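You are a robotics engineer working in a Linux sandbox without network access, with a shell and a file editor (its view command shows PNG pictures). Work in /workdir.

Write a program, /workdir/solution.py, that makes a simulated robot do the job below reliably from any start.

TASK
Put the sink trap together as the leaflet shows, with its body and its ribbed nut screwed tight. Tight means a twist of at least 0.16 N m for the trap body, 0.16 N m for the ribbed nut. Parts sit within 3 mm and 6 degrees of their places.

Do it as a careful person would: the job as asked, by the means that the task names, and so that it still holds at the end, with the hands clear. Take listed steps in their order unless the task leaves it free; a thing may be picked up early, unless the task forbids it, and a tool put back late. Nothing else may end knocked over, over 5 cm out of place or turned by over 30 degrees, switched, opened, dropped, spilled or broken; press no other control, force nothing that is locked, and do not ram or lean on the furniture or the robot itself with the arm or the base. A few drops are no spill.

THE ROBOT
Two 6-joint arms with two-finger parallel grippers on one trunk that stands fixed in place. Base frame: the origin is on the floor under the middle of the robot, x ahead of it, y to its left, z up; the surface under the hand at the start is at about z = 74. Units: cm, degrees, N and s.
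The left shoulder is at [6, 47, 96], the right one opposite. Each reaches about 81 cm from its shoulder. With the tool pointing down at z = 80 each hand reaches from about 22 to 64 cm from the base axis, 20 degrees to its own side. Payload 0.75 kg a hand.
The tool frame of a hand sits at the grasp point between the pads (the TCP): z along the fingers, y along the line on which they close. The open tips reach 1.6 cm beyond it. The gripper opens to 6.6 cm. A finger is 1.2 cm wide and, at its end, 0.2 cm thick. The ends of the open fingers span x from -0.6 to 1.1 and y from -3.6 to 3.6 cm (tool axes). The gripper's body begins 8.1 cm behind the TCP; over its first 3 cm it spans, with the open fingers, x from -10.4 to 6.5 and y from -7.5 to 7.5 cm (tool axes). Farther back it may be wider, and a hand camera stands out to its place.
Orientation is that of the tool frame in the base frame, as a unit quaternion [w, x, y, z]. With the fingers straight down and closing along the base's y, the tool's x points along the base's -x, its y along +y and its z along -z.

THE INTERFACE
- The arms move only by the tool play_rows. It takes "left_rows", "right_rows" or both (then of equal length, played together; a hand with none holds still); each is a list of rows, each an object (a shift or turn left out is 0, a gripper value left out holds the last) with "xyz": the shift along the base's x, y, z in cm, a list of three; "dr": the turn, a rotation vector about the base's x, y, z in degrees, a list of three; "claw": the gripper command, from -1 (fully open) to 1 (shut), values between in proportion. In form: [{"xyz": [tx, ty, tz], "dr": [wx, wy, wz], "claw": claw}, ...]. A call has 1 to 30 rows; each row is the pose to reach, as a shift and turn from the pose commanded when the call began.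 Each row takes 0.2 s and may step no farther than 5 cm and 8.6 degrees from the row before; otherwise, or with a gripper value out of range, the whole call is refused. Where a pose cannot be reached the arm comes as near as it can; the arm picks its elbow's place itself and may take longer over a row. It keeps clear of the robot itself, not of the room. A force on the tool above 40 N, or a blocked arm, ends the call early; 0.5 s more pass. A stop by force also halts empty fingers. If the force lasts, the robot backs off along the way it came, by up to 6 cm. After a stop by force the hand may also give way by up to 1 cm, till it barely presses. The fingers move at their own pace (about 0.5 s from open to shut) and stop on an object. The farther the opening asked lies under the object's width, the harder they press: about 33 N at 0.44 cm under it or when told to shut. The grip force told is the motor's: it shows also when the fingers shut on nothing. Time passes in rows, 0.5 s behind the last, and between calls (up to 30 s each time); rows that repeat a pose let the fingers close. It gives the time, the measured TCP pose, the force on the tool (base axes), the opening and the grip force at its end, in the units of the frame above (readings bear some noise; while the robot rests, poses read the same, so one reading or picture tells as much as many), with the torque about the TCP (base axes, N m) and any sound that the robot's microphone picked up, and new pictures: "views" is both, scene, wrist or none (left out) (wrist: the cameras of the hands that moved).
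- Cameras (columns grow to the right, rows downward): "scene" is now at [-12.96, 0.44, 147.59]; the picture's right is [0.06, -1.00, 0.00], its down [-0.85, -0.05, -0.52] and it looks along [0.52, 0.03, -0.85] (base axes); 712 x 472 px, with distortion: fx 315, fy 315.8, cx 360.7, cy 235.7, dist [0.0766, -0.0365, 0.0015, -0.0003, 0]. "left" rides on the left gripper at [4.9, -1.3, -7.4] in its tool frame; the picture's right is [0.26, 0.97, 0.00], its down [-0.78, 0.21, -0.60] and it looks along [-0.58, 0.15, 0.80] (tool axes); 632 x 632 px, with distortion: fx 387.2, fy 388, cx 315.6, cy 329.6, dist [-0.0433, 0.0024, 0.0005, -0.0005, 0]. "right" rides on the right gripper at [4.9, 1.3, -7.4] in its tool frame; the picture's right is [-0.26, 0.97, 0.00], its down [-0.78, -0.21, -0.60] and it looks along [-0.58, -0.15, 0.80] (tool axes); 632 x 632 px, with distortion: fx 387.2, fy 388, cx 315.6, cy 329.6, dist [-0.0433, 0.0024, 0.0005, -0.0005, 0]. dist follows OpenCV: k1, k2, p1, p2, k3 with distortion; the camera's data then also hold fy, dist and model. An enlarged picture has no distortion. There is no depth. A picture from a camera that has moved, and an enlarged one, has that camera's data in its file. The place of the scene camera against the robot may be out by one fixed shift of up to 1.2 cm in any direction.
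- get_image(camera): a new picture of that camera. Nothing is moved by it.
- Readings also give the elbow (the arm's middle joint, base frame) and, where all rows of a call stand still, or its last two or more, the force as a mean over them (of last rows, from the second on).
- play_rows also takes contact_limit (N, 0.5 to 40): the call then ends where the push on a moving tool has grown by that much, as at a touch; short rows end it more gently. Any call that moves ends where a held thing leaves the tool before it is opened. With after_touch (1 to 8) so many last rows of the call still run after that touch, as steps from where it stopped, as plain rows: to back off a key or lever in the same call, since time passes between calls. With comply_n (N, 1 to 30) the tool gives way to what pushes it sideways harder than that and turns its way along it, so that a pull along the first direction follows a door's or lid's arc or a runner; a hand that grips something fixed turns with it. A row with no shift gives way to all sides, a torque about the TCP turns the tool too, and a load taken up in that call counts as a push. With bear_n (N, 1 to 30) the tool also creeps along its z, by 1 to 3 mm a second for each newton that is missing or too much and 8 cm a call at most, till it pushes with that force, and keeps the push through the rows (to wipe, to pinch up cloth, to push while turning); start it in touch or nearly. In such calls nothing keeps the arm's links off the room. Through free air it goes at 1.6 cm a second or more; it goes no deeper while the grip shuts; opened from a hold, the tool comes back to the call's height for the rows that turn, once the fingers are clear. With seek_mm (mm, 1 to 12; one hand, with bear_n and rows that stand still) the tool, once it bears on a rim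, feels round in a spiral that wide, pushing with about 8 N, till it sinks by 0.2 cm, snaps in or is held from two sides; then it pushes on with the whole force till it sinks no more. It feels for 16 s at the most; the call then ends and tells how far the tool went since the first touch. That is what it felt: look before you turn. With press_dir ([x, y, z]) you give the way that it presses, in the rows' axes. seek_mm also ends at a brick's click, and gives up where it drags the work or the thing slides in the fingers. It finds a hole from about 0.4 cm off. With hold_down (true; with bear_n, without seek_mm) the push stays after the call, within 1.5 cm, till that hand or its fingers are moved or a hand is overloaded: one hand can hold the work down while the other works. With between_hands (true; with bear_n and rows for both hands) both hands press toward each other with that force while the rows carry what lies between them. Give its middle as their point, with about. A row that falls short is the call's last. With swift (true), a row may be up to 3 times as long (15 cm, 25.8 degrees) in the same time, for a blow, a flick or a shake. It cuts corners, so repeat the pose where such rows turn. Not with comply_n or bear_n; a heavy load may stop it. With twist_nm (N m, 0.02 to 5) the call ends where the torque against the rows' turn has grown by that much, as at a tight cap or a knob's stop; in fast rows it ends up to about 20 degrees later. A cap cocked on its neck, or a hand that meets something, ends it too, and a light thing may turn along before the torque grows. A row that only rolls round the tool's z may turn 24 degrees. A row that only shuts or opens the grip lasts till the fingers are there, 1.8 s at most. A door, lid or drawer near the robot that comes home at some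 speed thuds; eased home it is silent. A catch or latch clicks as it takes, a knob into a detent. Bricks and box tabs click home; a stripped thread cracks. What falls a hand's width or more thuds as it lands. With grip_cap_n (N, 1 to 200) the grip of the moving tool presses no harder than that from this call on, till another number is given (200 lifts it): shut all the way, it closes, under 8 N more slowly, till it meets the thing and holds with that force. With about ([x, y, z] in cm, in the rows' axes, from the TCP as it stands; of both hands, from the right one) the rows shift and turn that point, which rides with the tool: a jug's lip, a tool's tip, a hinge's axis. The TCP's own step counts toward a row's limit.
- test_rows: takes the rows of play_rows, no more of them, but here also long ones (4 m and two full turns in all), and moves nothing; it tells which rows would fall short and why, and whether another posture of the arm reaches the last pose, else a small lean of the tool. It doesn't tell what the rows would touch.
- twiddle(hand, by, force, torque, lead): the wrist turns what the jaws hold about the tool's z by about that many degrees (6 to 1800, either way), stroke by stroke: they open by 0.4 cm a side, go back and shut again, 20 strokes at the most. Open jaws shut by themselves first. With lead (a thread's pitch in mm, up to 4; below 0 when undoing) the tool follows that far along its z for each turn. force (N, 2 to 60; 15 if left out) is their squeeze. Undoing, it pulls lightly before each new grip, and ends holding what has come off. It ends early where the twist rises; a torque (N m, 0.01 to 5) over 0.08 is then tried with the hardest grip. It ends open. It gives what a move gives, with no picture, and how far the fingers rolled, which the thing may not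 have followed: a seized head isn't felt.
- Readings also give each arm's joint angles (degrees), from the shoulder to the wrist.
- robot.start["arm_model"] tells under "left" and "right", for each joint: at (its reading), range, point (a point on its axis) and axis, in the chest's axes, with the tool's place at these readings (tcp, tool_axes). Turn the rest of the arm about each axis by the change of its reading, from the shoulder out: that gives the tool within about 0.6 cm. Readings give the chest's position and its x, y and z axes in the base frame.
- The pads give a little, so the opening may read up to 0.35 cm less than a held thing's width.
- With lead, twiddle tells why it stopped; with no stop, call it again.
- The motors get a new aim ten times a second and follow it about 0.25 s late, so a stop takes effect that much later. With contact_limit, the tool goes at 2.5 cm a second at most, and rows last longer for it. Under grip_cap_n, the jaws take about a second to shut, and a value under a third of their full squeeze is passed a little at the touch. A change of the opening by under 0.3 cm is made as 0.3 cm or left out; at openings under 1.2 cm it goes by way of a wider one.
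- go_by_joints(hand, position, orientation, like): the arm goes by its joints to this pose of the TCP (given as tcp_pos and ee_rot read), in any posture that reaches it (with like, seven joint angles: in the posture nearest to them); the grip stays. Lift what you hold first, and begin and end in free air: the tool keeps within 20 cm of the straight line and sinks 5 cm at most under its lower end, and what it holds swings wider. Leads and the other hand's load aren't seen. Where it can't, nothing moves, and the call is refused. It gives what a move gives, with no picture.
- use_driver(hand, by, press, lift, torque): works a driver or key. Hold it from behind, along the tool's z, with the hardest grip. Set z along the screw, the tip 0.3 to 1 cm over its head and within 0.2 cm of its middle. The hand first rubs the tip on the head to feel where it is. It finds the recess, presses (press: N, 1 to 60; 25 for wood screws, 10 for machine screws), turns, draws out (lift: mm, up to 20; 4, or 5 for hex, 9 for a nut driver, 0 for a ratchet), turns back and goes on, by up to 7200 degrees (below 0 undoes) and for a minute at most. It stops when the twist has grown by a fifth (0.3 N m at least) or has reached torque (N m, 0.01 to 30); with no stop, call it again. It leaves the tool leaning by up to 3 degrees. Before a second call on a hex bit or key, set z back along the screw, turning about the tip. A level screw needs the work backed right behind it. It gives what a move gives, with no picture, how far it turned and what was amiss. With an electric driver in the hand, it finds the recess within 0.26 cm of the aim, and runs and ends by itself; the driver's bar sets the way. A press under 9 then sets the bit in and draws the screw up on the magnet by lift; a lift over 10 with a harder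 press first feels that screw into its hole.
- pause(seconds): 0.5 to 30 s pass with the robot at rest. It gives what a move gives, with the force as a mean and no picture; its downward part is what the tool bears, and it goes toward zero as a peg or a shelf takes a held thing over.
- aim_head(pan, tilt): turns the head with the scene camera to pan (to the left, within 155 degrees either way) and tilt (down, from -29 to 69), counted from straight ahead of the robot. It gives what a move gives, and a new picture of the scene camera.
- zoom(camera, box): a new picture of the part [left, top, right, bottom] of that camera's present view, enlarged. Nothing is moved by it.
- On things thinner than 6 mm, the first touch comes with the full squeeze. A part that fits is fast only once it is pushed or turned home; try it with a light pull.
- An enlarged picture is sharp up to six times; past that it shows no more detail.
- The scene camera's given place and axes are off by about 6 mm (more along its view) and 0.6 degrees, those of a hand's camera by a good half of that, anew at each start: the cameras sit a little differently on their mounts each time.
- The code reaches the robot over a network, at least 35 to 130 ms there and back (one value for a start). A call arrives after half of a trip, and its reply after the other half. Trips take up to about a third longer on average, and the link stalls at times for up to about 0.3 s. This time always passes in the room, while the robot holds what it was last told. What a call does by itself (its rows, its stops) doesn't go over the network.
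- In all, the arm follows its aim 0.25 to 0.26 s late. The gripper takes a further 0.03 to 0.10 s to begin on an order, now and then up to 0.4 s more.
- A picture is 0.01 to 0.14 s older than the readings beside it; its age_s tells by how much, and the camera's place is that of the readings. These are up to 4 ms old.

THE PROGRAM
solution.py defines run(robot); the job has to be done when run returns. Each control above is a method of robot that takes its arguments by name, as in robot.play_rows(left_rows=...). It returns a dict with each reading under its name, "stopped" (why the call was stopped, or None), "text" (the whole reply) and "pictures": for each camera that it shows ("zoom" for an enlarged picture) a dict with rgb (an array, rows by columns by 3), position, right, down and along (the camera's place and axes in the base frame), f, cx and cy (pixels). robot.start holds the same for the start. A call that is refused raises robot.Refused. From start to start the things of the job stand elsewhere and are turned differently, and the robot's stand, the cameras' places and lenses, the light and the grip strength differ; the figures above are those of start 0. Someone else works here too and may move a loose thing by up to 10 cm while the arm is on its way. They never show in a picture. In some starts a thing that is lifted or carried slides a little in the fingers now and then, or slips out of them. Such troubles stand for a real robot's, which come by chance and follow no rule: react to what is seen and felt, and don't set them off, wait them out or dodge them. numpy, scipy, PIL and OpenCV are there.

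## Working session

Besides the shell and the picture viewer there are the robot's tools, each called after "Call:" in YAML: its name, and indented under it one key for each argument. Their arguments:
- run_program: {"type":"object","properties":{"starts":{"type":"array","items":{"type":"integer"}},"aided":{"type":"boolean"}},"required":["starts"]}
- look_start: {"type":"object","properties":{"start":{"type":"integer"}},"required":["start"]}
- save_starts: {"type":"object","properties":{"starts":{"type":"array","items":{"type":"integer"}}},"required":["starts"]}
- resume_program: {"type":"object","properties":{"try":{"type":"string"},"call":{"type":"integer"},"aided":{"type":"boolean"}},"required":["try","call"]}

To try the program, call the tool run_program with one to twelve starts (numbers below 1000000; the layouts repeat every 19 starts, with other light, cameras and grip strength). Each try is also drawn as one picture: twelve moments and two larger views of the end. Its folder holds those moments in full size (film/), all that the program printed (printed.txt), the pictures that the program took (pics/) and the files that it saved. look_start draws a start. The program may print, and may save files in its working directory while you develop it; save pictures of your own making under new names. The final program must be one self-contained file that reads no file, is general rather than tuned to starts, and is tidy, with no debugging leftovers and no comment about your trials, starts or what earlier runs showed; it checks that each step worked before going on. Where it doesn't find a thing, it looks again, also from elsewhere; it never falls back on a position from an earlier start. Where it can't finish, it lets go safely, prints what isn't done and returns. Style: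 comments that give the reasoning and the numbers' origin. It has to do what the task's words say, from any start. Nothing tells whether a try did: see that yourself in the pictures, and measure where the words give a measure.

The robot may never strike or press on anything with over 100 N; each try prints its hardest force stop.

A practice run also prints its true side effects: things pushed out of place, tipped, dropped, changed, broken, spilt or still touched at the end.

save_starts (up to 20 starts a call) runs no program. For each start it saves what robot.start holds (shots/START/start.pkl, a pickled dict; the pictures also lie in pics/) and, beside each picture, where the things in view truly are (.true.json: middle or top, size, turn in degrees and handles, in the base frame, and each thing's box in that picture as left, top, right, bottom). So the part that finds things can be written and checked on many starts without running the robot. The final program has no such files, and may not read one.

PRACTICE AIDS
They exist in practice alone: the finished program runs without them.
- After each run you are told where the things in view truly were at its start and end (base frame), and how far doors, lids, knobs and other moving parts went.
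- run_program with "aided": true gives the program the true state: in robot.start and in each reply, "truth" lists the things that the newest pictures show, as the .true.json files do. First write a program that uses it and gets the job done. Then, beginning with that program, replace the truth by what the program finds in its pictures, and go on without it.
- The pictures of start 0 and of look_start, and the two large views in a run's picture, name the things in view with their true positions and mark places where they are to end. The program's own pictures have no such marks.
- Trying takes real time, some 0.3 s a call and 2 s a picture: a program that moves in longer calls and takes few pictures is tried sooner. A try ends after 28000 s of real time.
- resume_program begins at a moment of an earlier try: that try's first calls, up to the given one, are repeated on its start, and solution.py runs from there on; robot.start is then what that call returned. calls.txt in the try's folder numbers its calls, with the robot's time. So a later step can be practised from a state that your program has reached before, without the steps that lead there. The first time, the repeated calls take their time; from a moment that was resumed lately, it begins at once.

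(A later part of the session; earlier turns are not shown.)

```bash
cd /workdir && cat src/d_belief.py src/e_arm.py
```

```text
# ------------------------------------------------------------------------------------------
# Knowing: one Kalman filter holds the errors of the arms and cameras and the parts' poses.
# ------------------------------------------------------------------------------------------
class Belief:
    """The joint covariance of items that have six numbers each and can be nudged."""

    def __init__(self):
        self.items = []
        self.cov = np.zeros((0, 0))

    def add(self, item, spread):
        item.slot = slice(len(self.cov), len(self.cov) + 6)
        self.items.append(item)
        self.cov = np.pad(self.cov, (0, 6))
        self.loosen(item, spread)
        return item

    def loosen(self, item, spread, hinge=None):
        """Add doubt; that of a frame's turn is about the hinge, a point in its carrier's frame."""
        root = np.diag(spread * np.ones(6))
        if hinge is not None:
            root[:3, 3:] = np.radians(np.cross(root[3:, 3:], apply(item.local, item.pivot) - hinge)).T
        self.cov[item.slot, item.slot] += root @ root.T

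    def forget(self, item, spread, hinge=None):
        self.cov[item.slot] = self.cov[:, item.slot] = 0
        self.loosen(item, spread, hinge)

    def nudge(self, change):
        for item in self.items:
            item.nudge(change[item.slot])

    def copy(self):
        return self.cov.copy(), [dict(vars(item)) for item in self.items]

    def revert(self, copy):
        self.cov = copy[0].copy()
        for item, state in zip(self.items, copy[1]):
            vars(item).update(state)


class Angles:
    """One number for each joint of an arm."""

    def __init__(self, value=0.0):
        self.value = np.full(6, value)

    def nudge(self, change):
        self.value = self.value + change


class Frame:
    """A pose in the base frame or, with a carrier, in that arm's tool frame.  Its six numbers
    are a shift along these axes and a turn about the pivot."""

    def __init__(self, local, pivot=(0, 0, 0), carrier=None):
        self.local, self.pivot, self.carrier = local, pivot, carrier

    @property
    def pose(self):
        return self.carrier.pose @ self.local if self.carrier else self.local

    def nudge(self, change):
        self.local = about(apply(self.local, self.pivot), change[3:], change[:3]) @ self.local

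    def slope(self, point, size):
        """How a point that rides on this frame shifts and turns with each number of the belief."""
        result = self.carrier.slope(point, size) if self.carrier else np.zeros((6, size))
        axes = self.carrier.pose[:3, :3] if self.carrier else np.eye(3)
        lever = point - apply(self.pose, self.pivot)
        result[:, self.slot] = np.block([[axes, np.radians(np.cross(axes.T, lever)).T],
                                         [np.zeros((3, 3)), axes]])
        return result


class Camera(Frame):
    """The pose that comes with a picture is only the first guess: its error changes with the
    wrist's roll, while the joint angles and a learnt mount give the pose to 0.2 mm."""

    def __init__(self, name, picture, carrier=None):
        self.name, self.wide = name, View(picture)
        super().__init__(inverse(carrier.pose) @ self.wide.pose if carrier else self.wide.pose, carrier=carrier)


class Part(Frame):
    def __init__(self, shape, members=None, carrier=None):
        super().__init__(np.eye(4), shape.middle, carrier)
        self.shape, self.members = shape, members or [(shape, np.eye(4))]
        self.found = False          # whether its pose is known at all
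        self.finder = None          # the camera that found it
        self.denied = []            # places at which a close look didn't bear it out
        self.sought = False         # whether the hands' cameras have searched for it in vain
        self.shifted = False        # whether it has been moved out of the way
        self.fitted = False         # whether it is in its place in the trap
        self.tight = 0.0            # the twist with which it is screwed down

    def thing(self):
        return Thing(self.members, self.pose)


# ------------------------------------------------------------------------------------------
# Moving.  The joints are waist, shoulder, elbow, forearm roll, wrist pitch and tool roll.
# ------------------------------------------------------------------------------------------
UPPER_ARM, FOREARM, HAND, CRANK = 30.59, 30.0, 19.97, 11.23     # from the robot's arm_model
# Inside the joints' ranges, and clear of the stretched elbow and the straight wrist.
LOWEST = np.array([-170, -95, 24, -168, 12, -172])
HIGHEST = np.array([170, 66, 170, 168, 120, 172])
MIRRORED = np.array([1, 0, 0, 1, 0, 1])     # the left arm reads these joints the other way round
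SHOULDER, ROLL = np.eye(6)[[1, 5]]


class Arm:
    """One arm.  Its poses and angles are the true ones as far as they are known, not the read."""

    def __init__(self, robot, side, belief):
        self.robot, self.side, self.belief = robot, side, belief
        self.sign = 1 if side == "left" else -1
        self.shoulder = np.array(robot.start["chest position"]) + [6, 47 * self.sign, 0]
        self.offset = belief.add(Angles(), [1.0, 1.5, 1.5, 2.5, 2.5, 2.5])      # true less read
        self.note(robot.start)
        self.command = self.read.copy()     # the angles that the robot is commanding
        self.slack = 0.1                    # the waist's friction as a shift of the tool; it is learnt
        self.load = None                    # the part that it holds
        self.parking = pose([30, 38 * self.sign, 107], DOWN)     # hides none of the board
        self.parked = False
        self.other = self.stopped = None

    def note(self, reply):
        def reading(name):
            return reply[f"{self.side}_{name}"]
        w, x, y, z = reading("ee_rot")
        axes = Rotation.from_quat([x, y, z, w]).as_matrix()
        # The angles and the quaternion are rounded to 0.1 degree and the place to 0.1 mm;
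        # together they give the angles several times finer.
        self.posture = list(reading("joint angles"))
        told = np.delete(self.posture, 2) * np.where(MIRRORED, -self.sign, 1)
        tool, weights = self.tool(told), np.array([[8.0]] * 3 + [[1.0]] * 3)
        miss = np.r_[reading("tcp_pos") - tool[:3, 3], turn_of(axes @ tool[:3, :3].T)]
        slope = self.jacobian(told, tool[:3, 3]) * weights
        self.read = told + np.linalg.solve(slope.T @ slope + np.eye(6), slope.T @ (miss * weights[:, 0]))
        self.read_pose = self.tool(self.read)
        self.force = np.array(reply.get(f"{self.side}_mean force", reading("force")), float)
        self.twist = -axes[:, 2] @ reading("torque")        # what the roll joint alone bears
        self.width = reading("gripper_width")

    def chain(self, angles):
        """The tool's pose, and each joint's axis and a point on it."""
        waist = yaw(angles[0])
        fore = waist @ pitch(angles[1] + angles[2])
        rolled = fore @ yaw(angles[3])
        tool = rolled @ pitch(angles[4]) @ yaw(angles[5])
        elbow = self.shoulder + UPPER_ARM * (waist @ pitch(angles[1] + CRANK))[:, 2]
        wrist = elbow + FOREARM * fore[:, 2]
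        return (pose(wrist + HAND * tool[:, 2], tool),
                np.array([UP, waist[:, 1], waist[:, 1], fore[:, 2], rolled[:, 1], tool[:, 2]]),
                np.array([self.shoulder, self.shoulder, elbow, wrist, wrist, wrist]))

    def tool(self, angles):
        return self.chain(angles)[0]

    def solve(self, tool):
        """The angles for a pose of the tool, elbow up; out of reach, those of the stretched arm."""
        to_wrist = tool[:3, 3] - HAND * tool[:3, 2] - self.shoulder
        bend = np.arccos(min((to_wrist @ to_wrist - UPPER_ARM ** 2 - FOREARM ** 2)
                             / (2 * UPPER_ARM * FOREARM), 1.0))
        waist = bearing(to_wrist)
        shoulder = np.degrees(np.arctan2(length(to_wrist[:2]), to_wrist[2]) - np.arctan2(
            FOREARM * np.sin(bend), UPPER_ARM + FOREARM * np.cos(bend))) - CRANK
        elbow = np.degrees(bend) + CRANK
        rest = (yaw(waist) @ pitch(shoulder + elbow)).T @ tool[:3, :3]
        return np.r_[waist, shoulder, elbow, np.degrees([np.arctan2(rest[1, 2], rest[0, 2]),
                                                         np.arccos(np.clip(rest[2, 2], -1, 1)),
                                                         np.arctan2(rest[2, 1], -rest[2, 0])])]

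    def freedom(self, angles):
        """How many degrees the angles are from the nearest limit."""
        read = angles - self.offset.value
        return min((read - LOWEST).min(), (HIGHEST - read).min())

    @property
    def angles(self):
        return self.read + self.offset.value

    @property
    def pose(self):
        return self.tool(self.angles)

    def jacobian(self, angles, point):
        _, axes, origins = self.chain(angles)
        return np.r_[np.radians(np.cross(axes, point - origins)).T, axes.T]

    def slope(self, point, size):
        result = np.zeros((6, size))
        result[:, self.offset.slot] = self.jacobian(self.angles, point)
        return result

    def call(self, control, **arguments):
        try:
            reply = control(**arguments)
        except self.robot.Refused as refusal:
            self.stopped = f"refused: {refusal}"
            return
        self.stopped = reply.get("stopped")
        self.note(reply)
        self.other.note(reply)

    def play(self, rows, **options):
        self.call(self.robot.play_rows, **{f"{self.side}_rows": rows}, **options)
        if self.stopped:
            self.settle()

    def send(self, commands, **options):
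        """Command a list of angles, in rows that the robot takes.  False if it stopped early."""
        before, chain = self.read, [self.command]
        for command in commands:
            step = inverse(self.tool(chain[-1])) @ self.tool(command)
            count = int(max(length(step[:3, 3]) / 4.5, length(turn_of(step[:3, :3])) / 8)) + 1
            chain += list(np.linspace(chain[-1], command, count + 1)[1:])
        self.command = chain[-1]
        for first in range(0, len(chain) - 1, 30):
            start, *poses = [self.tool(command) for command in chain[first:first + 31]]
            self.play([{"xyz": (at[:3, 3] - start[:3, 3]).tolist(),
                        "dr": turn_of(at[:3, :3] @ start[:3, :3].T).tolist()} for at in poses], **options)
            if self.stopped:
                break
        # The offsets change a little with posture.
        self.belief.loosen(self.offset, 0.01 * np.sqrt(np.abs(self.read - before)[:3].sum()))
        return not self.stopped

    def settle(self):
        """Rows count from a commanded pose that the robot doesn't tell at the start or after a
        stop.  This sets it outright, to what holds the arm where it is."""
        self.command, stopped = self.read + self.lead(self.read, 0), self.stopped
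        tool = self.tool(self.command)
        self.call(self.robot.go_by_joints, hand=self.side, like=self.posture, position=tool[:3, 3].tolist(),
                  orientation=np.roll(Rotation.from_matrix(tool[:3, :3]).as_quat(), 1).tolist())
        self.stopped = stopped

    def lead(self, angles, ways):
        """By how much the command has to lie beyond joints that turn these ways (-1 to 1).  The
        sag and the friction were measured by coming to many postures from both sides."""
        reach = length((self.chain(angles)[2][3] - self.shoulder)[:2])
        sideways = np.prod(np.sin(np.radians(angles[3:5])))
        sag = np.array([0, 0.03 * reach, 0.33, -0.38 * sideways, 0.06, 0])
        return np.array([0.18, 0.27 + 0.019 * reach, 0.36, 0.18, 0.3, 0.2]) * ways - sag

    def follow(self, path, sinking=False, **options):
        """Go through a list of angles.  The command leads each moving joint by its friction, so
        that the joint itself keeps to the path.  In the end the lead is taken back, or the joint
        would creep on; with sinking, the joints that will lower the tool keep theirs."""
        goals = np.array(path) - self.offset.value
        ways = np.clip(np.diff(np.r_[[self.read], goals], axis=0) / 0.03, -1, 1)
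        ways[-1] = np.clip((goals[-1] - np.r_[[self.read], goals][-4:][0]) / 0.03, -1, 1)
        kept = ways[-1] * sinking * (np.abs(self.sinking(path[-1])) > 0.1)
        commands = [goal + self.lead(goal, way) for goal, way in zip(goals, ways)]
        done = self.send(commands + commands[-1:] + [goals[-1] + self.lead(goals[-1], kept)], **options)
        if done and np.abs(self.read - goals[-1]).max() > 2.5:      # it is held up, or out of reach
            self.settle()
            self.stopped, done = "it fell short", False
        return done

    def sinking(self, angles):
        """How the joints turn for each cm that the tool sinks."""
        return self.solve(pose(-UP) @ self.tool(angles)) - angles

    def run_up(self, tool):
        """The end of a path that arrives with the joints already turning as they do in sinking."""
        end = self.solve(tool)
        back = np.clip(5 * self.sinking(end), -0.6, 0.6)
        return [end - back * share for share in (1, 1, 0.67, 0.33, 0)]

    def shift(self, steps, **options):
        """Rows that only shift: they scatter by 0.3 mm, rows that also turn by three times that."""
        self.command = self.solve(pose(steps[-1]) @ self.tool(self.command))
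        self.play([{"xyz": [float(x) for x in step]} for step in steps], **options)

    def as_read(self, step):
        """The shift that has to be commanded for a true one."""
        change = np.linalg.solve(self.jacobian(self.angles, self.pose[:3, 3]), np.r_[step, 0, 0, 0])
        return (self.jacobian(self.read, self.read_pose[:3, 3]) @ change)[:3]

    def behind(self):
        """How far the tool stays above where its command would sink it in free air.  Each cm of
        that is a push of about 10 N; friction alone accounts for up to 4 mm."""
        ways = np.sign(self.sinking(self.angles))
        return self.read_pose[2, 3] - self.tool(self.command - self.lead(self.read, ways))[2, 3]

    def glide(self, goal, point, within=0.03):
        """Sink in steps till a point of the tool frame is at goal, steering sideways on the way.
        Returns False if the tool comes to bear on something before."""
        free = np.clip(self.force[2], 4, 6)         # what the joints' friction alone reads as
        for _ in range(30):
            here = apply(self.pose, point)
            miss = goal - here
            if miss[2] > -0.08:
                return True
            outward = heading(self.angles[0])
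            across = np.cross(UP, outward)
            sideways = miss @ across * (abs(miss @ across) > within)
            # Outward it is steered by the elbow, which answers at once only while it is turning.
            gain = 0.7 * min(1.0, abs(self.sinking(self.angles)[2]) / 0.8)
            step = gain * (miss @ outward) * outward + sideways * across
            step[2] = min(max(miss[2], np.clip(0.4 * miss[2], -1.0, -0.25)), -0.12)
            # The waist rests amid its friction; a brief extra shift takes it to the edge and over.
            nudge = across * np.sign(sideways) * self.slack
            step = self.as_read(step)
            self.shift([0.5 * step + nudge, step + nudge, step + nudge, step])
            overshoot = ((apply(self.pose, point) - here) @ across - sideways) * np.sign(sideways)
            self.slack = float(np.clip(self.slack - 0.25 * overshoot, 0.03, 0.25))
            if self.stopped or self.behind() > (0.15 if self.force[2] > free + 4 else 0.8):
                break
        return False

    def sidestep(self, goal, point):
        """Shift on the level till a point of the tool frame is at goal, or just past it."""
        way = unit((goal - apply(self.pose, point)) * [1, 1, 0])
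        for _ in range(6):
            miss = (goal - apply(self.pose, point)) @ way
            if miss < 0.04:
                break
            step, nudge = self.as_read(0.8 * miss * way), self.slack * way
            self.shift([0.5 * step + nudge, step + nudge, step + nudge, step])

    def rock(self, point, vector, drop):
        """Turn slowly about a point of the tool frame while that sinks a little.  The command is
        only added to, since coming to it anew would put the tool up to 3 mm off in height."""
        start = self.pose
        path = np.array([self.solve(about(apply(start, point), share * vector, -share * drop * UP) @ start)
                         for share in np.linspace(0.05, 1, 20)]) - self.angles
        nudge = (self.lead(self.read, np.sign(path[-1])) - self.lead(self.read, 0)) * MIRRORED
        self.send([*(self.command + path + nudge), self.command + path[-1] + nudge, self.command + path[-1]])

    def push(self, force):
        """What the command needs on top to press the upright tool down with a force.  Shoulder
        and elbow give 4.6 and 4 N m for each degree by which they are held back."""
        levers = np.degrees(self.jacobian(self.angles, self.pose[:3, 3])[2]) / 100
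        return -force * levers * [0, 1 / 4.6, 1 / 4.0, 0, 0, 0]

    def by_joints(self, start, end):
        """A path that turns all joints evenly, starting and ending gently."""
        far = length(self.tool(end)[:3, 3] - self.tool(start)[:3, 3])
        count = int(max(far / 2.2, np.abs(end - start).max() / 4.5)) + 2
        return [start + (end - start) * (1 - np.cos(np.pi * i / count)) / 2 for i in range(1, count + 1)]

    def straight(self, start, end, step=0.8):
        """A path on which the tool goes in a straight line between two poses."""
        shift, vector = end[:3, 3] - start[:3, 3], turn_of(end[:3, :3] @ start[:3, :3].T)
        count = int(max(length(shift) / step, length(vector) / 4)) + 1
        return [self.solve(about(start[:3, 3], vector * i / count, shift * i / count) @ start)
                for i in range(1, count + 1)]

    def open_to(self, width):
        self.play([{"claw": float(np.clip(1 - 2 * width / WIDEST, -1, 1))}] * 3)
```

```bash
cd /workdir && cat src/f_world.py
```

```text
# ------------------------------------------------------------------------------------------
# The workplace: where things are, from the pictures.
# ------------------------------------------------------------------------------------------
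TABLE, BOARD, BOARD_SIZE = 74.0, 74.8, np.array([32.0, 86.0])       # the board is 8 mm thick
BARS = 0.8                      # the rings lie on two bars each, this high
# The parts' tints less the board's, and how far they stray with the light and the view.
WHITE, BLACK = (0.05, 0.35, -0.02), (-0.85, 0.25, -0.02)
TINTS = {BOWL: WHITE, BASKET: (-0.7, 0.07, 0.23), SEAL: BLACK, BODY: (0.25, 0.35, -0.02),
         PIPE: (-0.15, 0.27, -0.02), WASHER: (-0.4, 1.15, -0.16), NUT: WHITE, SOCKET: WHITE,
         GRID: (-0.3, 0.37, -0.02), STOPPER: BLACK}
TINT_SPREAD = np.array([0.4, 0.25, 0.1])


def attitudes(shape):
    """The ways in which a part can rest on a flat top, each with whether its bearing matters."""
    ways = [(np.eye(3), shape is BODY)]
    if shape in (BOWL, NUT, SOCKET, GRID):
        ways.append((pitch(180), False))
    if shape is BODY:       # on its side it rolls by 11 degrees either way, till the outlet bears
        ways += [(turn([90 * way, 0, 0]) @ yaw(-11 * way), True) for way in (1, -1)]
    elif shape not in (SEAL, WASHER, GRID):     # a tapered one lies with its axis off the level
        ways.append((pitch(90 - {BASKET: 3, SOCKET: 11, STOPPER: -19}.get(shape, 0)), True))
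    return ways


def resting(shape, axes, middle, level=BOARD):
    """The pose of a part with these axes, its middle over a place and its lowest point on a level."""
    place = np.r_[middle[:2], 0] - axes @ shape.middle
    return pose([*place[:2], level - (shape.skin @ axes[2]).min()], axes)


def tint_misfit(tint, expected):
    return np.square((tint - expected) / TINT_SPREAD).sum(-1)


def various(entries, count):
    """The first of some (merit, thing, view), but no more than three at one place."""
    kept = []
    for entry in entries:
        if len(kept) < count and sum(length(entry[1].middle - other[1].middle) < 3 for other in kept) < 3:
            kept.append(entry)
    return kept


class World:
    def __init__(self, robot):
        self.robot, self.belief = robot, Belief()
        self.arms = [Arm(robot, side, self.belief) for side in ("left", "right")]
        for arm, other in zip(self.arms, self.arms[::-1]):
            arm.other = other
            # The task gives the mounts' errors: some 3 mm and 0.3 degrees.
            arm.camera = self.belief.add(Camera(arm.side, robot.start["pictures"][arm.side], arm),
                                         [0.3, 0.3, 0.4, 0.3, 0.3, 0.3])
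            arm.fingers = self.belief.add(Part(FINGERS[1], fingers_at(WIDEST), arm), 0.0)
        picture = robot.aim_head(pan=0, tilt=50)["pictures"]["scene"]
        self.scene = self.belief.add(Camera("scene", picture), [1.0, 1.0, 1.0, 0.7, 0.7, 0.7])
        self.parts = {shape: self.belief.add(Part(shape), 0.0) for shape in PARTS}
        self.board = None       # its near right and far left corners
        self.bars = []          # points on the bars that the rings lie on
        self.site = None        # where the trap is built
        self.prepared = False   # whether the arms' errors have been learnt

    def picture(self, camera, points=None):
        """A new view from a camera: all of it, or enlarged round some points."""
        wide = camera.wide
        if points is None:
            view = View(self.robot.get_image(camera=camera.name)["pictures"][camera.name])
        else:
            wide.pose = camera.pose
            pixels, size = wide.project(points), np.array([wide.width, wide.height])
            low, high = np.clip(pixels.min(0), 0, size), np.clip(pixels.max(0), 0, size)
            half = size * np.clip(((high - low) / size).max(), 1 / 6, 1) / 2
            middle = np.clip((low + high) / 2, half, size - half)
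            frame = np.r_[middle - half, middle + half].astype(int).tolist()
            view = View(self.robot.zoom(camera=camera.name, box=frame)["pictures"]["zoom"])
        view.camera, view.pose = camera, camera.pose
        return view

    def in_the_way(self, camera, part):
        """All that may hide a part from a camera."""
        things = [other.thing() for other in self.parts.values() if other.found and other is not part]
        for arm in self.arms:
            if part is not arm.fingers:
                things.append(Thing(fingers_at(arm.width), arm.pose))
            if camera is not arm.camera:
                things.append(Thing([(PALM, np.eye(4))], arm.pose))
        return things

    def doubt(self, camera, part):
        """How the part's pose against the camera hangs on the belief, its covariance, and what
        the edges' noise doesn't cover: the models' sizes tell the distance to 0.5 % only."""
        middle, size = apply(part.pose, part.pivot), len(self.belief.cov)
        slope, sight = part.slope(middle, size) - camera.slope(middle, size), middle - camera.pose[:3, 3]
        floor = np.diag(np.square([0.01] * 3 + [0.3] * 3))
        floor[:3, :3] += 0.005 ** 2 * np.outer(sight, sight)
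        return slope, slope @ self.belief.cov @ slope.T, floor

    def fit(self, view, part):
        """A part's outline laid on a view's edges near where it is believed to be; None where too
        little of it would show to tell."""
        view.pose, thing = view.camera.pose, part.thing()
        others = self.in_the_way(view.camera, part)
        if thing.outline(view, others)[3].sum() < 6:
            return None
        _, doubt, floor = self.doubt(view.camera, part)
        locate(view, thing, others, 2.5 * doubt + 9 * floor)
        return thing

    def measure(self, view, part):
        """Learn from a part's fit.  Returns whether it is there, or None if the view can't tell."""
        thing = self.fit(view, part)
        # A true fit has 50 to 90 % of its outline on edges, the bare board gives under 20 %.
        return thing and bool(thing.match > 0.4 and thing.seen > 5 and self.learn(view, part, thing))

    def measure_from(self, guesses, spread, views, part):
        """Measure a part anew from the best of several guesses of its pose on its carrier."""
        def merit(guess):
            part.local = guess
            things = [self.fit(view, part) for view in views]
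            return sum((thing.match - 0.3) * thing.seen for thing in things if thing)
        self.belief.forget(part, spread)
        part.local = max(guesses, key=merit) if len(guesses) > 1 else guesses[0]
        return any([self.measure(view, part) for view in views])

    def learn(self, view, part, thing):
        """The filter's update by a fit, unless that lies too far from what was expected."""
        normal, pull = thing.evidence
        normal = normal + 1e-6 * np.eye(6)
        fit, total = inverse(view.pose) @ thing.pose, np.zeros(len(self.belief.cov))
        for _ in range(3):      # the first errors are several degrees, so the update is iterated
            view.pose = view.camera.pose
            slope, doubt, floor = self.doubt(view.camera, part)
            evidence = pull + normal @ (part.thing().motion_to(view.pose @ fit) + slope @ total)
            blend = np.linalg.inv(np.eye(6) + normal @ (doubt + floor))
            surprise = np.linalg.solve(normal, evidence) @ blend @ evidence
            if surprise > 40 and not total.any():       # chance gives some 6, hardly ever 25
                return False
            gain = self.belief.cov @ slope.T @ blend
            self.belief.nudge(gain @ evidence - total)
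            total = gain @ evidence
        cov = self.belief.cov - gain @ normal @ slope @ self.belief.cov
        self.belief.cov = (cov + cov.T) / 2
        return True

    def find_board(self):
        """The board is the rectangle of its size that is bluest inside its rim against outside."""
        view = self.picture(self.scene)
        ground = np.stack(np.meshgrid(np.arange(10, 90, 0.5), np.arange(-70, 70, 0.5), [BOARD],
                                      indexing="ij"), -1)[:, :, 0]
        pixels = view.project(ground.reshape(-1, 3)).reshape(*ground.shape[:2], 2).astype(np.float32)
        colour = np.log(cv2.remap(view.rgb, pixels, None, cv2.INTER_LINEAR) + 10.0)
        sizes = [(2 * BOARD_SIZE[::-1] + more).astype(int) for more in (-7, 1, 9)]      # bands of 2 cm
        sums = [cv2.boxFilter(colour[..., 2] - colour[..., 0], -1, size.tolist(), normalize=False)
                for size in sizes]
        inside, outside = np.diff(sums, axis=0) / np.diff(np.prod(sizes, axis=1))[:, None, None]
        best = np.unravel_index(np.argmax(inside - outside), inside.shape)
        if (inside - outside)[best] < 0.1:      # the board gives about 0.3
            raise Trouble("the board isn't to be seen")
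        self.board = ground[best][:2] + np.outer([-0.5, 0.5], BOARD_SIZE)

    def level(self, points, margin=0.0):
        """The height of what lies under some points: the board, taken wider by margin, or the table."""
        over = np.all((points[..., :2] > self.board[0] - margin) & (points[..., :2] < self.board[1] + margin), -1)
        return np.where(over, BOARD, TABLE)

    def places(self, step, margin):
        """Points step apart all over the board and a margin round it."""
        xs, ys = (np.linspace(low - margin, high + margin, int((high - low + 2 * margin) / step) + 2)
                  for low, high in self.board.T)
        return np.array([(x, y, BOARD) for x in xs for y in ys])

    def tiles(self):
        """Four enlarged views that cover the board, and overlap by more than any part's size."""
        x, y = self.board.mean(0)
        return [self.picture(self.scene, np.array([(x + dx, y + along + dy, z) for dy in (-17, 17)
                                                   for dx, z in ((-21, TABLE), (21, TABLE + 6))]))
                for along in (-33, -11, 11, 33)]

    def trap(self):
        return [part for part in self.parts.values() if part.fitted]

    def lose(self, part):
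        """A part isn't where it was, and so neither is what it carried."""
        part.found, part.fitted, part.carrier, part.tight = False, False, None, 0.0
        for other in self.parts.values():
            if other.carrier is part:
                self.lose(other)

    def with_riders(self, part):
        """A part, and for the bowl all that is fitted to it."""
        return self.trap() if part.shape is BOWL and part.fitted else [part]

    def riders(self, part):
        return [(other.shape, inverse(part.pose) @ other.pose) for other in self.with_riders(part)]

    def tipped(self, shape, place):
        """The axes of a part that stands half over the board's edge near a place, if one is near."""
        beyond = np.r_[self.board[0] - place[:2], place[:2] - self.board[1]]
        angle = np.degrees(np.arcsin(min((BOARD - TABLE) / shape.radius, 0.4)))
        return [turn(angle * heading(270 + 90 * side)) for side in np.flatnonzero(np.abs(beyond) < 6)]

    def candidates(self, views, part, margin):
        """The likeliest poses of a part, or of the trap so far, on the board or within a margin."""
        shape, members = part.shape, self.riders(part)
        ways = [(np.eye(3), self.parts[BODY].fitted)] if len(members) > 1 else attitudes(shape)
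        ways = [[yaw(angle) @ axes for angle in range(0, 360, 15 if matters else 360)] for axes, matters in ways]
        # An outline keeps its form over a sixth of the distance from the camera.
        step = min(np.linalg.norm(self.places(4, 0) - views[0].place, axis=1)) / 6
        rough = [[] for _ in range(len(ways) + 1)]
        for place in self.places(step, margin):
            view = min(views, key=lambda view: view.off_middle(place))
            level = self.level(place, 2.5) + BARS / 2 * (shape in RINGS)
            starts = [(kind, resting(shape, axes, place, level)) for kind, way in enumerate(ways) for axes in way]
            starts += [(-1, resting(shape, axes, place, TABLE)) for axes in self.tipped(shape, place)]
            # At under 7 pixels to the cm, the rims of a part run together.
            for kind, start in starts if view.off_middle(place) < 1 and view.scale(place) > 7 else ():
                thing = Thing(members, start)
                for merit, move in slide_search(view, thing, (), 0.6 * step, grain=0.17):
                    moved = view.on_level(view.project(apply(move, thing.middle)), thing.middle[2])[0]
                    if self.level(moved, margin + 3) == BOARD and (kind >= 0 or self.level(moved, -2.5) < BOARD):
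                        rough[kind].append((merit, Thing(members, pose(moved - thing.middle) @ start), view))
        board = {view: view.tint(self.places(2, -1)) for view in views}

        def merit_of(match, thing, view):
            return match - 0.1 * tint_misfit(view.tint(thing.face(view)) - board[view], TINTS[shape])
        for kind, entries in enumerate(rough):
            entries = various(sorted(entries, key=lambda entry: -entry[0]), 40)
            for _, thing, _ in various(sorted(entries, key=lambda entry: -merit_of(*entry)), 12):
                view, start = min(views, key=lambda view: view.off_middle(thing.middle)), thing.pose
                settle(view, thing, (), start, np.diag(np.square(self.spread(part, start))),
                       reaches=(0.5, 0.3, 0.2, 0.12, 0.07, 0.05))
                # The plainest account is preferred: a part that stands, and as it was guessed to.
                # Long edges, as the board's, fit a lying part's sides but not its ends.
                strained = 0.05 * (kind > 0 and shape is not BODY) + 0.004 * abs(lean(thing.pose) - lean(start))
                strained += 0.1 * sum(length((thing.middle - wrong)[:2]) < 6 for wrong in part.denied)
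                if (thing.seen > 8 and self.level(thing.middle, margin) == BOARD
                        and view.shows(view.project(skin(members, thing.pose))).mean() > 0.8):
                    yield merit_of((thing.match + thing.least_match) / 2, thing, view) - strained, part, thing, view

    def spread(self, part, at):
        """How well a part's pose is known from its resting on something alone."""
        low = apply(at, part.shape.skin)
        low = low[low[:, 2] < low[:, 2].min() + 1]
        # The scene camera may be out by 1.5 cm, and a part that is over the board's edge tips.
        if (self.level(low, -1.0) < self.level(low, 2.5)).any():
            return 3, 3, 0.5, 10, 10, 10
        if part.shape in RINGS:         # it may be on its bars or beside them
            return 3, 3, 0.4, 3, 3, 1
        return (3, 3, 0.02, 0.1, 0.1, 10) if abs(at[2, 2]) > 0.99 else (3, 3, 0.1, 3, 3, 10)

    def search(self, views, parts, margin=2.0):
        """Find some parts anywhere.  The fits that account for the most outline come first, and
        what they hide or stand on is no longer open to the others."""
        for part in self.trap():
            part.found = self.parts[BOWL].found
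        # A white part on the white table is fainter than any other part's edges, so those go.
        for view in views if parts else ():
            view.blank([skin([member], thing.pose) for thing in self.in_the_way(view.camera, None)
                        for member in thing.members])
        # From afar the leaflet's foot and drawings can pass for a part beyond the board.
        fits = [fit for part in parts for fit in self.candidates(views, part, margin)
                if fit[0] > (0.27 if fit[3].camera is self.scene and self.level(fit[2].middle) == BOARD else 0.4)]
        for _, part, thing, view in sorted(fits, key=lambda fit: (0.2 - fit[0]) * np.sqrt(fit[2].seen)):
            others = self.in_the_way(view.camera, part)
            if (not part.found and len(thing.face(view, others)) > 0.5 * len(thing.face(view))
                    and all(gap(other.members, other.pose, skin(thing.members, thing.pose)) > -0.4
                            for other in others)):
                spread = self.spread(part, thing.pose)
                locate(view, thing, others, np.diag(np.minimum(spread, [0.5] * 3 + [5] * 3) ** 2))
                part.local, part.finder = thing.pose, view.camera
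                if spread[3] < 1:
                    part.local = resting(part.shape, upright(thing.pose)[:3, :3], thing.middle,
                                         self.level(thing.middle))
                self.belief.forget(part, spread)
                part.found = self.learn(view, part, thing)
        for part in self.trap():
            part.found = self.parts[BOWL].found
```

```bash
cd /workdir && cat src/g_plan.py
```

```text
# ------------------------------------------------------------------------------------------
# Planning: grips and routes that keep clear of everything.
# ------------------------------------------------------------------------------------------
PINCH = np.array([0.35, 0.0, 1.15])     # the middle of the fingertips, in the tool frame
# Where each part is gripped: its width there and the height on its axis.
GRIPS = {BOWL: (5.8, 3.0), BASKET: (1.0, 6.0), SEAL: (0.34, 0.4), BODY: (3.94, 6.9), PIPE: (3.2, 5.0),
         WASHER: (0.31, 0.66), NUT: (4.92, 1.3), SOCKET: (5.44, 3.5), GRID: (6.0, 1.6), STOPPER: (1.8, 2.6)}
# The rubber rings squash and slide out of a grip across them, so they are pinched by the wall,
# at this radius, and as high up as will hold them.
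WALLS = {SEAL: 2.73, WASHER: 1.8}
Plan = collections.namedtuple("Plan", "cost arm grip goal", defaults=(np.inf, None, None, None))


def grips(shape, at):
    """The grips on a part at a pose, as (cost, tool in the part's frame), in groups that differ
    by a turn about its axis.  The fingers point downward and close nearly on the level."""
    up = at[2, :3]
    slants = (0, 10, 20, 30) if shape in RINGS else (0, 15, 25, 35, 45, 55, 65, 75, 90, 115, 135)
    # Slanted by some 28 degrees, the hand's camera looks under the part at what it goes onto.
    liked = 8 if shape in RINGS else 28
    for slant in sorted({*slants, *np.negative(slants) * (shape not in RINGS)}, key=lambda s: abs(s - liked)):
        for wall in (1, -1) if shape in RINGS else (0,):
            group = []
            for side in bearing(up) + np.arange(0, 360, 15):
                axes = yaw(side) @ pitch(-slant) @ DOWN
                if up @ axes[:, 2] < -0.4 and abs(up @ axes[:, 1]) < 0.4:
                    place = GRIPS[shape][1] * UP + wall * WALLS.get(shape, 0) * axes[:, 1]
                    cost = abs(abs(slant) - liked) / 20 + 0.6 * (slant < 0) + 4 * abs(up @ axes[:, 1])
                    group.append((cost, pose(place - axes @ PINCH, axes)))
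            yield group


def spins(at):
    return [at @ pose(axes=yaw(angle)) for angle in range(0, 360, 15)]


def opening(shape):
    return min(GRIPS[shape][0] + (1.0 if shape in RINGS else 2.2), WIDEST)


def hand(width):
    return fingers_at(width) + [(PALM, np.eye(4))]


def skin(members, at):
    return np.concatenate([apply(at @ place, shape.skin) for shape, place in members])


def gap(members, at, points):
    """From some shapes at a pose to the nearest of some points (3 cm if it is farther)."""
    local, least = apply(inverse(at), points), 3.0
    for shape, place in members:
        near = local[np.square(local - apply(place, shape.centre)).sum(1) < (shape.size + 3) ** 2]
        for solid in shape.solids if len(near) else ():
            least = min(least, solid.distance(apply(inverse(place @ solid.frame), near)).min())
    return least


class Room:
    """All that an arm has to keep clear of, as things stand.  The fingers may come right up to
    the parts that are at hand, and those that are gone don't count."""

    def __init__(self, world, arm, at_hand=(), gone=()):
        self.world, self.arm = world, arm
        held = world.with_riders(arm.load) if arm.load else []
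        parts = [part for part in world.parts.values() if (part.found or part.fitted) and part not in held]
        links = arm.other.chain(arm.other.angles)[2]
        rods = np.r_[np.linspace(links[1], links[2], 12), np.linspace(links[2], links[3], 12)]
        self.points = np.concatenate(
            [skin(part.members, part.pose) for part in parts if part not in (*at_hand, *gone)]
            + [skin(hand(arm.other.width), arm.other.pose)]
            + world.bars * (not at_hand or at_hand[0].shape not in RINGS)
            + [rods + 4 * way for way in np.r_[np.eye(3), -np.eye(3)]])
        self.near = np.concatenate([np.zeros((0, 3))] + [skin(part.members, part.pose) for part in at_hand])
        # The leaflet leans back by 30 degrees from 2 cm behind the board, or behind a part that
        # lies there; the wall is 17 cm to the right; the robot's deck and its arms' bases are near.
        (_, right), (far, _) = world.board
        foot = max([far + 1.5] + [skin(part.members, part.pose)[:, 0].max() + 1 for part in parts])
        self.furniture = [Block([(foot + x + 0.45 * z, y, TABLE + z) for x in (0, 50)
                                 for y in (-90, 90) for z in (0, 30)]),
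                          box((-50, 150), (right - 60, right - 16), (0, 200)),
                          box((-50, 17.5), (-90, 90), (0, 83.5)),
                          box((-10, 16), (37, 57), (0, 100)), box((-10, 16), (-57, -37), (0, 100))]

    def clearance(self, angles, width, load=()):
        """The least gap round the forearm, the hand and its load.  The fingertips and the load may
        come down to the ground, so their height counts 1 cm more."""
        tool, _, (_, _, elbow, wrist, _, _) = self.arm.chain(angles)
        palm, rest = skin([(PALM, np.eye(4))], tool), skin(fingers_at(width) + list(load), tool)
        along = np.clip((self.points - elbow) @ unit(wrist - elbow), 0, FOREARM)
        forearm = np.linalg.norm(self.points - elbow - np.outer(along, unit(wrist - elbow)), axis=1).min() - 4
        return min(palm[:, 2].min() - BOARD, (rest[:, 2] - self.world.level(rest, 1)).min() + 1, forearm,
                   gap(hand(width) + list(load), tool, self.points),
                   *[piece.distance(np.r_[palm[::3], rest[::3]]).min() for piece in self.furniture])

    def cost(self, tool):
        """How awkward a pose is for the arm: near a limit, or with the forearm rolled, which brings
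        more joints and their friction into a fine move.  The waist steers best, so the fingers
        had better close across the arm."""
        angles = self.arm.solve(tool)
        freedom = self.arm.freedom(angles)
        return np.inf if freedom < 0 else (4 * max(0, 1 - freedom / 12) ** 2 + (angles[3] / 60) ** 2
                                           + 0.4 * abs(tool[:3, 1] @ heading(angles[0])))

    def best(self, choices, width, lift, bound=np.inf):
        """Of some (cost, tool pose, load, anything) the cheapest cost and its last item, once the
        arm and the clearance are counted, there and on the way down from lift cm higher."""
        best = (bound, None)
        priced = [(cost + self.cost(tool), tool, *rest) for cost, tool, *rest in choices]
        for cost, tool, load, item in sorted(priced, key=lambda choice: choice[0]):
            if cost >= best[0]:
                break
            cost += 0.5 * self.cost(pose(lift * UP) @ tool)
            room = 3.0
            for at in [pose(share * lift * UP) @ tool for share in (0, 0.3, 1)]:
                if cost < best[0] and room > 0.4:
                    room = min(room, self.clearance(self.arm.solve(at), width, load),
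                               gap([(PALM, np.eye(4))], at, self.near),
                               20 * gap(fingers_at(width), at, self.near))
            cost += 4 * max(0, 1.3 - room) + 0.3 * max(0, 2.5 - room)
            if room > 0.4 and cost < best[0]:
                best = (cost, item)
        return best if best[1] is not None else (np.inf, None)

    def route(self, goal, width, load):
        """A path by the joints to some angles, raised by the shoulder just where it has to be."""
        arm = self.arm
        path = np.array([arm.angles] + arm.by_joints(arm.angles, goal))
        places = np.array([arm.tool(angles)[:3, 3] for angles in path])
        gone = np.r_[0, np.cumsum(np.linalg.norm(np.diff(places, axis=0), axis=1)
                                  + 0.2 * np.abs(np.diff(path[:, 3:], axis=0)).max(1))]
        # 2 cm of room covers the corners that the joints cut; the two ends may have less.
        first, last = (self.clearance(angles, width, load) for angles in path[[0, -1]])
        if last < 0:
            return None
        wanted = np.minimum(2.0, np.minimum(first + 0.4 * gone, last + 0.4 * (gone[-1] - gone)) - 0.05)
        lifts = np.zeros(len(path))
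        while True:
            smooth = (lifts - 1.2 * np.abs(gone[:, None] - gone)).max(1)
            raised = path - np.outer(smooth, SHOULDER)
            tight = [i for i, angles in enumerate(raised) if self.clearance(angles, width, load) < wanted[i]]
            if not tight:
                break
            lifts[tight] = smooth[tight] + 2
            if lifts.max() > 40:
                return None
        corners = [path[0], *raised, path[-1]]
        return [step for a, b in zip(corners, corners[1:])
                for step in np.linspace(a, b, int(abs(b[1] - a[1]) / 3) + 2)[1:]
                ] if smooth.any() else list(path[1:])


class Planner(World):
    def plan(self, part, start, goals, lift, bound=np.inf):
        """The best arm and grip to take a part from a pose to one of some goals: on the board, or
        on the trap, coming down from lift cm above."""
        stand_in, gone = Part(part.shape, self.riders(part)), self.with_riders(part)
        stand_in.local, best, width = start, Plan(bound), opening(part.shape)
        # A ring that hangs on a tube is taken above the rim, or the tube would be pinched with it.
        floor = apply(part.carrier.pose, part.carrier.shape.height * UP)[2] + 0.4 if (
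            part.carrier and part.shape in RINGS) else 0
        for arm in self.arms:
            here = Room(self, arm, [stand_in] + self.trap() * bool(part.carrier), gone)
            there = Room(self, arm, self.trap() * bool(lift), gone)
            for group in grips(part.shape, start):
                cost, grip = here.best([(cost, start @ grip, (), grip) for cost, grip in group
                                        if apply(start @ grip, PINCH)[2] > floor], width, 4, best.cost)
                if grip is not None:
                    load = [(shape, inverse(grip) @ at) for shape, at in stand_in.members]
                    cost, goal = there.best([(cost, goal @ grip, load, goal) for goal in goals],
                                            width, lift or 3, best.cost)
                    best = best if goal is None else Plan(cost, arm, grip, goal)
        return best if best.arm else Plan()

    def elbow_room(self, place, part):
        """The gaps on the level from a place to the other parts, and to the bars."""
        clouds = [skin(other.members, other.pose) for other in self.parts.values()
                  if other.found and other not in self.with_riders(part)]
        return [np.array([np.linalg.norm((cloud - place)[:, :2], axis=1).min() for cloud in group])
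                for group in (clouds, self.bars)]

    def reaches(self, place):
        return np.array([length((place - arm.shoulder)[:2]) for arm in self.arms])

    def site_cost(self, place):
        """How poor a place is for building the trap.  An upright hand reaches the nut up to 57 cm
        from its shoulder, a slanted one the top up to 63; a hand needs some 9 cm beside the trap."""
        parts, bars = self.elbow_room(place, self.parts[BOWL])
        reaches = self.reaches(place)
        return (np.square(np.maximum(reaches - 54, 0)).sum() / 25 + 5 * max(reaches.min() - 56.5, 0)
                + np.square(np.maximum(9 - parts, 0)).sum() / 5 + 5 * np.maximum(4.5 - bars, 0).sum()
                + 100 * (parts < 4).sum())

    def clearings(self, part):
        """Poses in which a part can be set down, with room round it and well within reach."""
        def crowding(place):
            parts, bars = self.elbow_room(place, part)
            room = np.r_[parts, bars + 2, length((place - self.site)[:2]) - 5].min() - part.shape.size
            return 3 * max(0, 4 - room)
        free = [(crowding(place), self.reaches(place), place) for place in self.places(2.5, -1.5 - part.shape.size)]
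        places = []
        for whose in ([0], [1], [0, 1]) * 2:        # 44 cm from a shoulder is the most comfortable
            cost, _, place = min(free, key=lambda entry: entry[0] + np.abs(entry[1][whose] - 44).max() / 6)
            free = [entry for entry in free if length(entry[2] - place) > 5]
            places.append((cost, place))
        for cost, place in places:
            towards = bearing(self.arms[np.argmin(self.reaches(place))].shoulder - place)
            for axes, lies in [(axes, abs(axes[2, 2]) < 0.5) for axes, _ in attitudes(part.shape) if axes[2, 2] > -0.5]:
                # One that lies is easiest to stand up with its top towards the arm.
                for side in (0, -50, 50) if lies else (0,):
                    at = resting(part.shape, yaw(towards + side - bearing(axes[:, 2])) @ axes, place)
                    yield cost, [at] if lies and part.shape is BODY else spins(at)

    def relay(self, part, goals=None, lift=0, bound=np.inf):
        """The best way to set a part down elsewhere, so that it can go on to some goals."""
        best = Plan(bound)
        for cost, stops in sorted(self.clearings(part), key=lambda entry: entry[0]):
            first = self.plan(part, part.pose, stops, 0, best.cost - cost)
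            if first.arm:
                cost += first.cost
                cost += self.plan(part, first.goal, goals, lift, best.cost - cost).cost if goals else 0
                best = min(best, first._replace(cost=cost), key=lambda plan: plan.cost)
        return best if best.arm else Plan()
```

```bash
cd /workdir && cat src/h_hands.py
```

```text
# ------------------------------------------------------------------------------------------
# Handling: looking, picking up and putting down.
# ------------------------------------------------------------------------------------------
# How far things may have strayed since they were last seen, the likely case first: a part on the
# board, and one in the fingers (it slides along the pads, and turns about the line between them).
NUDGES = ([0.05, 0.05, 0.01, 0.1, 0.1, 0.5], [0.6, 0.6, 0.3, 4, 4, 8])
SLIDES = ([0.08, 0.01, 0.08, 0.3, 1.5, 0.3], [0.5, 0.05, 0.5, 3, 10, 3])


def corners(points, margin):
    return np.array(list(itertools.product(*zip(points.min(0) - margin, points.max(0) + margin))))


def fits_width(arm, shape):
    """Are the fingers shut on this part?  The pads give by up to 0.35 cm."""
    return max(GRIPS[shape][0] - 0.5, 0.06) < arm.width < GRIPS[shape][0] + (0.12 if shape in RINGS else 0.3)


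class Hands(Planner):
    def load_of(self, arm):
        return [(shape, arm.load.local @ at) for shape, at in self.riders(arm.load)] if arm.load else []

    def move(self, arm, path, sinking=False):
        arm.parked = False
        if not arm.follow(path, sinking):
            raise Trouble(f"the {arm.side} arm was stopped ({arm.stopped})")

    def go(self, arm, tool, sinking=False):
        """Take the tool to a pose by a clear route."""
        end = arm.run_up(tool) if sinking else [arm.solve(tool)]
        if arm.freedom(end[-1]) < -4:
            raise Trouble("a pose is out of reach")
        path = Room(self, arm).route(end[0], arm.width, self.load_of(arm))
        if path is not None:
            self.move(arm, path + end[1:], sinking)
        elif arm.other.parked or arm.other.load:
            raise Trouble("there is no clear way for the arm")
        else:
            self.park(arm.other)
            self.go(arm, tool, sinking)

    def park(self, arm):
        if not arm.parked:
            self.go(arm, arm.parking)
            arm.parked = True

    def withdraw(self, arm, height=None):
        """Rise straight up: by a height, or till the hand and its load are over all beside them."""
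        if height is None:
            lowest = skin(fingers_at(arm.width) + self.load_of(arm), arm.pose)[:, 2].min()
            points = Room(self, arm).points
            beside = points[np.linalg.norm((points - apply(arm.pose, PINCH))[:, :2], axis=1) < 4.5]
            height = np.clip(beside[:, 2].max(initial=0) + 1.2 - lowest, 2, 11)
        self.move(arm, arm.straight(arm.pose, pose(height * UP) @ arm.pose))

    def observe_from(self, arm, point):
        """Put an idle hand's camera where it sees a point from the side, as nearly across the other
        camera's view as may be.  A hand that turns over the point sweeps a circle of 13 cm."""
        room, choices = Room(self, arm), []
        # The point is to show 10 degrees under the picture's middle, below the fingers.
        ray = arm.camera.local[:3, :3] @ unit([0, 0.18, 1])
        for side, slant, far in itertools.product(range(-45, 46, 15), (10, 20, 30, 40), (28, 32, 36)):
            axes = yaw(bearing(point - arm.shoulder) + side) @ pitch(-slant) @ DOWN
            tool = pose(point - axes @ (ray * far + arm.camera.local[:3, 3]), axes)
            apart = abs(wrap(bearing(axes @ ray) - bearing(point - arm.other.camera.pose[:3, 3])))
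            choices.append((abs(apart - 90) / 30 + (40 - slant) / 20 + far / 10 + 0.3 * room.cost(tool), tool))
        for cost, tool in sorted(choices, key=lambda choice: choice[0]):
            sight = np.linspace(apply(tool, arm.camera.local[:3, 3]), point - 4 * UP, 30)[:-6]
            if (cost < np.inf and room.clearance(arm.solve(tool), arm.width) > 2.5
                    and min(piece.distance(sight).min() for piece in room.furniture) > 0.5
                    and np.linalg.norm((skin(hand(arm.width), tool) - point)[:, :2], axis=1).min() > 14.5):
                self.go(arm, tool)
                return True
        return False

    def sight(self, views, part, spreads, hinge=None):
        """Measure a part, granting it ever more freedom till it is seen."""
        for spread in spreads:
            self.belief.loosen(part, spread, hinge)
            if any([self.measure(view, part) for view in views]):
                return True
        return False

    def look_round(self, view):
        """Measure all that stands well inside a view, the nearest first.  Returns who wasn't there.
        While the arm's errors are large a wrong first fit would spoil all the others, so it is
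        taken back unless most of them bear it out."""
        middles = {part: apply(part.pose, part.pivot) for part in self.parts.values() if part.found and not part.carrier}
        parts = sorted((part for part in middles if view.off_middle(middles[part]) < 0.9),
                       key=lambda part: length(middles[part] - view.place))
        before = self.belief.copy()
        for first in range(len(parts)):
            there = {part: self.measure(view, part) for part in parts[first:] + parts[:first]}
            absent = [part for part in parts if there[part] is False]
            if sum(map(bool, there.values())) > len(absent):
                return [part for part in absent if length(middles[part] - view.place) < 35]
            self.belief.revert(before)
        return []

    def calibrate(self, arm):
        """The arm's offsets and its camera's mount are learnt from safely above the parts."""
        (near, right), (_, left) = self.board
        arm.open_to(WIDEST)
        self.measure(self.picture(arm.camera), arm.fingers)
        for x, y, z, side, slant in ((12, 20, 95, -35, 15), (14, 6, 93, -55, 30), (16, 26, 92, 20, 5)):
            tool = pose([near + x, (left + right) / 2 + y * arm.sign, z], yaw(side * arm.sign) @ pitch(-slant) @ DOWN)
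            if arm.freedom(arm.solve(tool)) > 3:
                self.go(arm, tool)
                view = self.picture(arm.camera)
                self.look_round(view)
                self.measure(view, arm.fingers)
        self.park(arm)

    def missing(self):
        return [part for part in self.parts.values() if not part.found and not part.carrier]

    def survey(self):
        """With the arms out of the way, see that each thing is where it was, and find what isn't."""
        for arm in self.arms:
            self.park(arm)
        views = self.tiles()
        for part in self.parts.values():
            if part.found and not part.carrier:
                self.belief.loosen(part, [0.1, 0.1, 0, 0, 0, 0])
                there = self.measure(min(views, key=lambda view: view.off_middle(part.pose[:3, 3])), part)
                # What only a hand's camera could make out isn't expected to show from here.
                part.found = there is not False or part.finder is not self.scene
        self.search(views, self.missing())

    def overlook(self, arm, point):
        """Bring a hand's camera 29 cm from a point, so that this shows above the fingers.  They
        stay 11 cm or more over the board, higher than any part that isn't known to be there."""
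        room, ray = Room(self, arm), arm.camera.local[:3, :3] @ unit([0, -0.3, 1])
        for slant, side in itertools.product((0, 10, 20, -10), (0, -30, 30)):
            axes = yaw(bearing(point - arm.shoulder) + side) @ pitch(-slant) @ DOWN
            tool = pose(point - axes @ (ray * 29 + arm.camera.local[:3, 3]), axes)
            if arm.freedom(arm.solve(tool)) > 3 and room.clearance(arm.solve(tool), arm.width) > 2.5:
                self.go(arm, tool)
                return True
        return False

    def comb(self):
        """Search for what is missing with the hands' cameras, over the board and the table round
        it, beginning where it was last seen or suspected."""
        (x, y), sought = self.board.mean(0), self.missing()
        spots = [np.array([x + dx, y + dy, BOARD]) for dx in (-8, 13) for dy in range(-40, 41, 16)]
        for spot in sorted(spots, key=lambda spot: min(length(spot - part.pose[:3, 3]) for part in sought)):
            arm = self.arms[np.argmin(self.reaches(spot))]
            if self.missing():
                self.park(arm.other)
                if self.overlook(arm, spot):
                    view = self.picture(arm.camera)
                    for other in self.look_round(view):
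                        other.found = other.fitted
                    self.search([view], self.missing(), margin=12)
        for arm in self.arms:
            self.park(arm)
        for part in sought:
            part.sought = not part.found

    def pick(self, part, plan):
        """Look from a little way back and from just above, sink round the part, shut and lift."""
        arm, shape = plan.arm, part.shape
        arm.open_to(opening(shape))
        for back, over, spare in ((5, 2.5, 1.2), (0, 1.3, 0.2)):
            tool = part.pose @ plan.grip @ pose([0, 0, -back])
            points, room = apply(part.pose, shape.skin), Room(self, arm)
            least = max(points[:, 2].max() + over - apply(tool, PINCH)[2], 0)
            hovers = [pose((least + more) * UP) @ tool for more in range(12)]
            self.go(arm, next((at for at in hovers if room.clearance(arm.solve(at), arm.width) > spare), hovers[0]),
                    sinking=True)
            if not self.sight([self.picture(arm.camera, corners(points, 1 + back / 5))], part, NUDGES):
                part.found, part.carrier = False, None
                part.denied.append(part.thing().middle)
                raise Trouble(f"the {shape.name} isn't where it was")
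        mark = apply(part.pose @ plan.grip, PINCH)
        arm.glide(mark, PINCH, within=0.06)
        if length(apply(arm.pose, PINCH) - mark) > 0.5:
            raise Trouble(f"the hand met something at the {shape.name}")
        self.close(arm, part)
        self.withdraw(arm)
        if not self.watch(arm, [arm.camera]):
            raise Trouble(f"the {shape.name} isn't seen in the fingers")

    def close(self, arm, part):
        arm.open_to(0.0)
        if not fits_width(arm, part.shape):
            raise Trouble(f"the fingers didn't get the {part.shape.name}")
        # The fingers centre the part, and a ring's far side tips up by some 5 degrees.
        local = inverse(arm.pose) @ part.pose
        aside = apply(local, GRIPS[part.shape][1] * UP)[1]
        local[1, 3] += np.sign(aside) * WALLS.get(part.shape, 0) - aside
        spread = [0.15, 0.05, 0.15, 1.5, 2.5, 1.5]
        if part.shape in RINGS:
            local, spread = about(PINCH, [-5 * np.sign(aside), 0, 0]) @ local, [0.15, 0.05, 0.1, 4, 3, 3]
        part.local, part.carrier, arm.load = local, arm, part
        self.belief.forget(part, spread, PINCH)

    def watch(self, arm, cameras, points=()):
        """Measure the load.  Returns the views, which also show some points, if it was seen."""
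        part = arm.load
        if not fits_width(arm, part.shape):
            raise Trouble(f"the {part.shape.name} slipped out of the fingers")
        region = np.array([*corners(apply(part.pose, part.shape.skin), 0.7), *points])
        views = [self.picture(camera, region) for camera in cameras]
        return views if self.sight(views, part, SLIDES, PINCH) else None

    def release(self, arm, support=None):
        part, at = arm.load, arm.load.pose
        arm.open_to(opening(part.shape))
        part.local = inverse(support.pose) @ at if support else at
        part.carrier, arm.load = support, None
        self.belief.forget(part, [0.2, 0.2, 0.1, 2, 2, 3])

    def put_down(self, arm, goal):
        """Set the load down on the board, by touch."""
        part = arm.load
        self.go(arm, pose(3 * UP) @ goal @ inverse(part.local), sinking=True)
        seen = self.watch(arm, [arm.camera])
        tool = goal @ inverse(part.local)
        self.move(arm, arm.run_up(pose(2 * UP) @ tool), sinking=True)
        arm.glide(apply(tool, PINCH) - (0.15 if seen else 1.0) * UP, PINCH, within=0.2)
        self.release(arm)
        part.local = pose((part.pose[:3, 3] - goal[:3, 3]) * [1, 1, 0]) @ goal
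        self.belief.forget(part, [0.3, 0.3, *self.spread(part, goal)[2:5], 5])
        self.withdraw(arm)
        part.found = self.sight([self.picture(arm.camera)], part, NUDGES)

    def shift(self, part, plan):
        if not plan.arm:
            raise Trouble(f"there is no way to move the {part.shape.name}")
        self.pick(part, plan)
        self.put_down(plan.arm, plan.goal)

    def put_away(self, arm):
        """Set the load down wherever the grip that the hand has allows."""
        part, room, load = arm.load, Room(self, arm), self.load_of(arm)
        choices = [(cost, goal @ inverse(part.local), load, goal) for cost, goals in self.clearings(part)
                   for goal in goals]
        _, goal = room.best(choices, opening(part.shape), 3)
        if goal is None:
            raise Trouble(f"there is no place for the {part.shape.name}")
        self.put_down(arm, goal)

    def free(self, arm, anywhere):
        """Get a hand empty and clear after a mishap; if need be it sets its load down where it is."""
        arm.settle()
        part = arm.load
        if part and fits_width(arm, part.shape):
            if not anywhere:
                self.withdraw(arm)
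                return self.put_away(arm)
            arm.glide(apply(arm.pose, PINCH) * [1, 1, 0] + TABLE * UP, PINCH, within=0.5)
        if part:
            self.release(arm)
            part.found = False
        if not arm.parked:
            arm.open_to(arm.width + 2)
            self.withdraw(arm)
```

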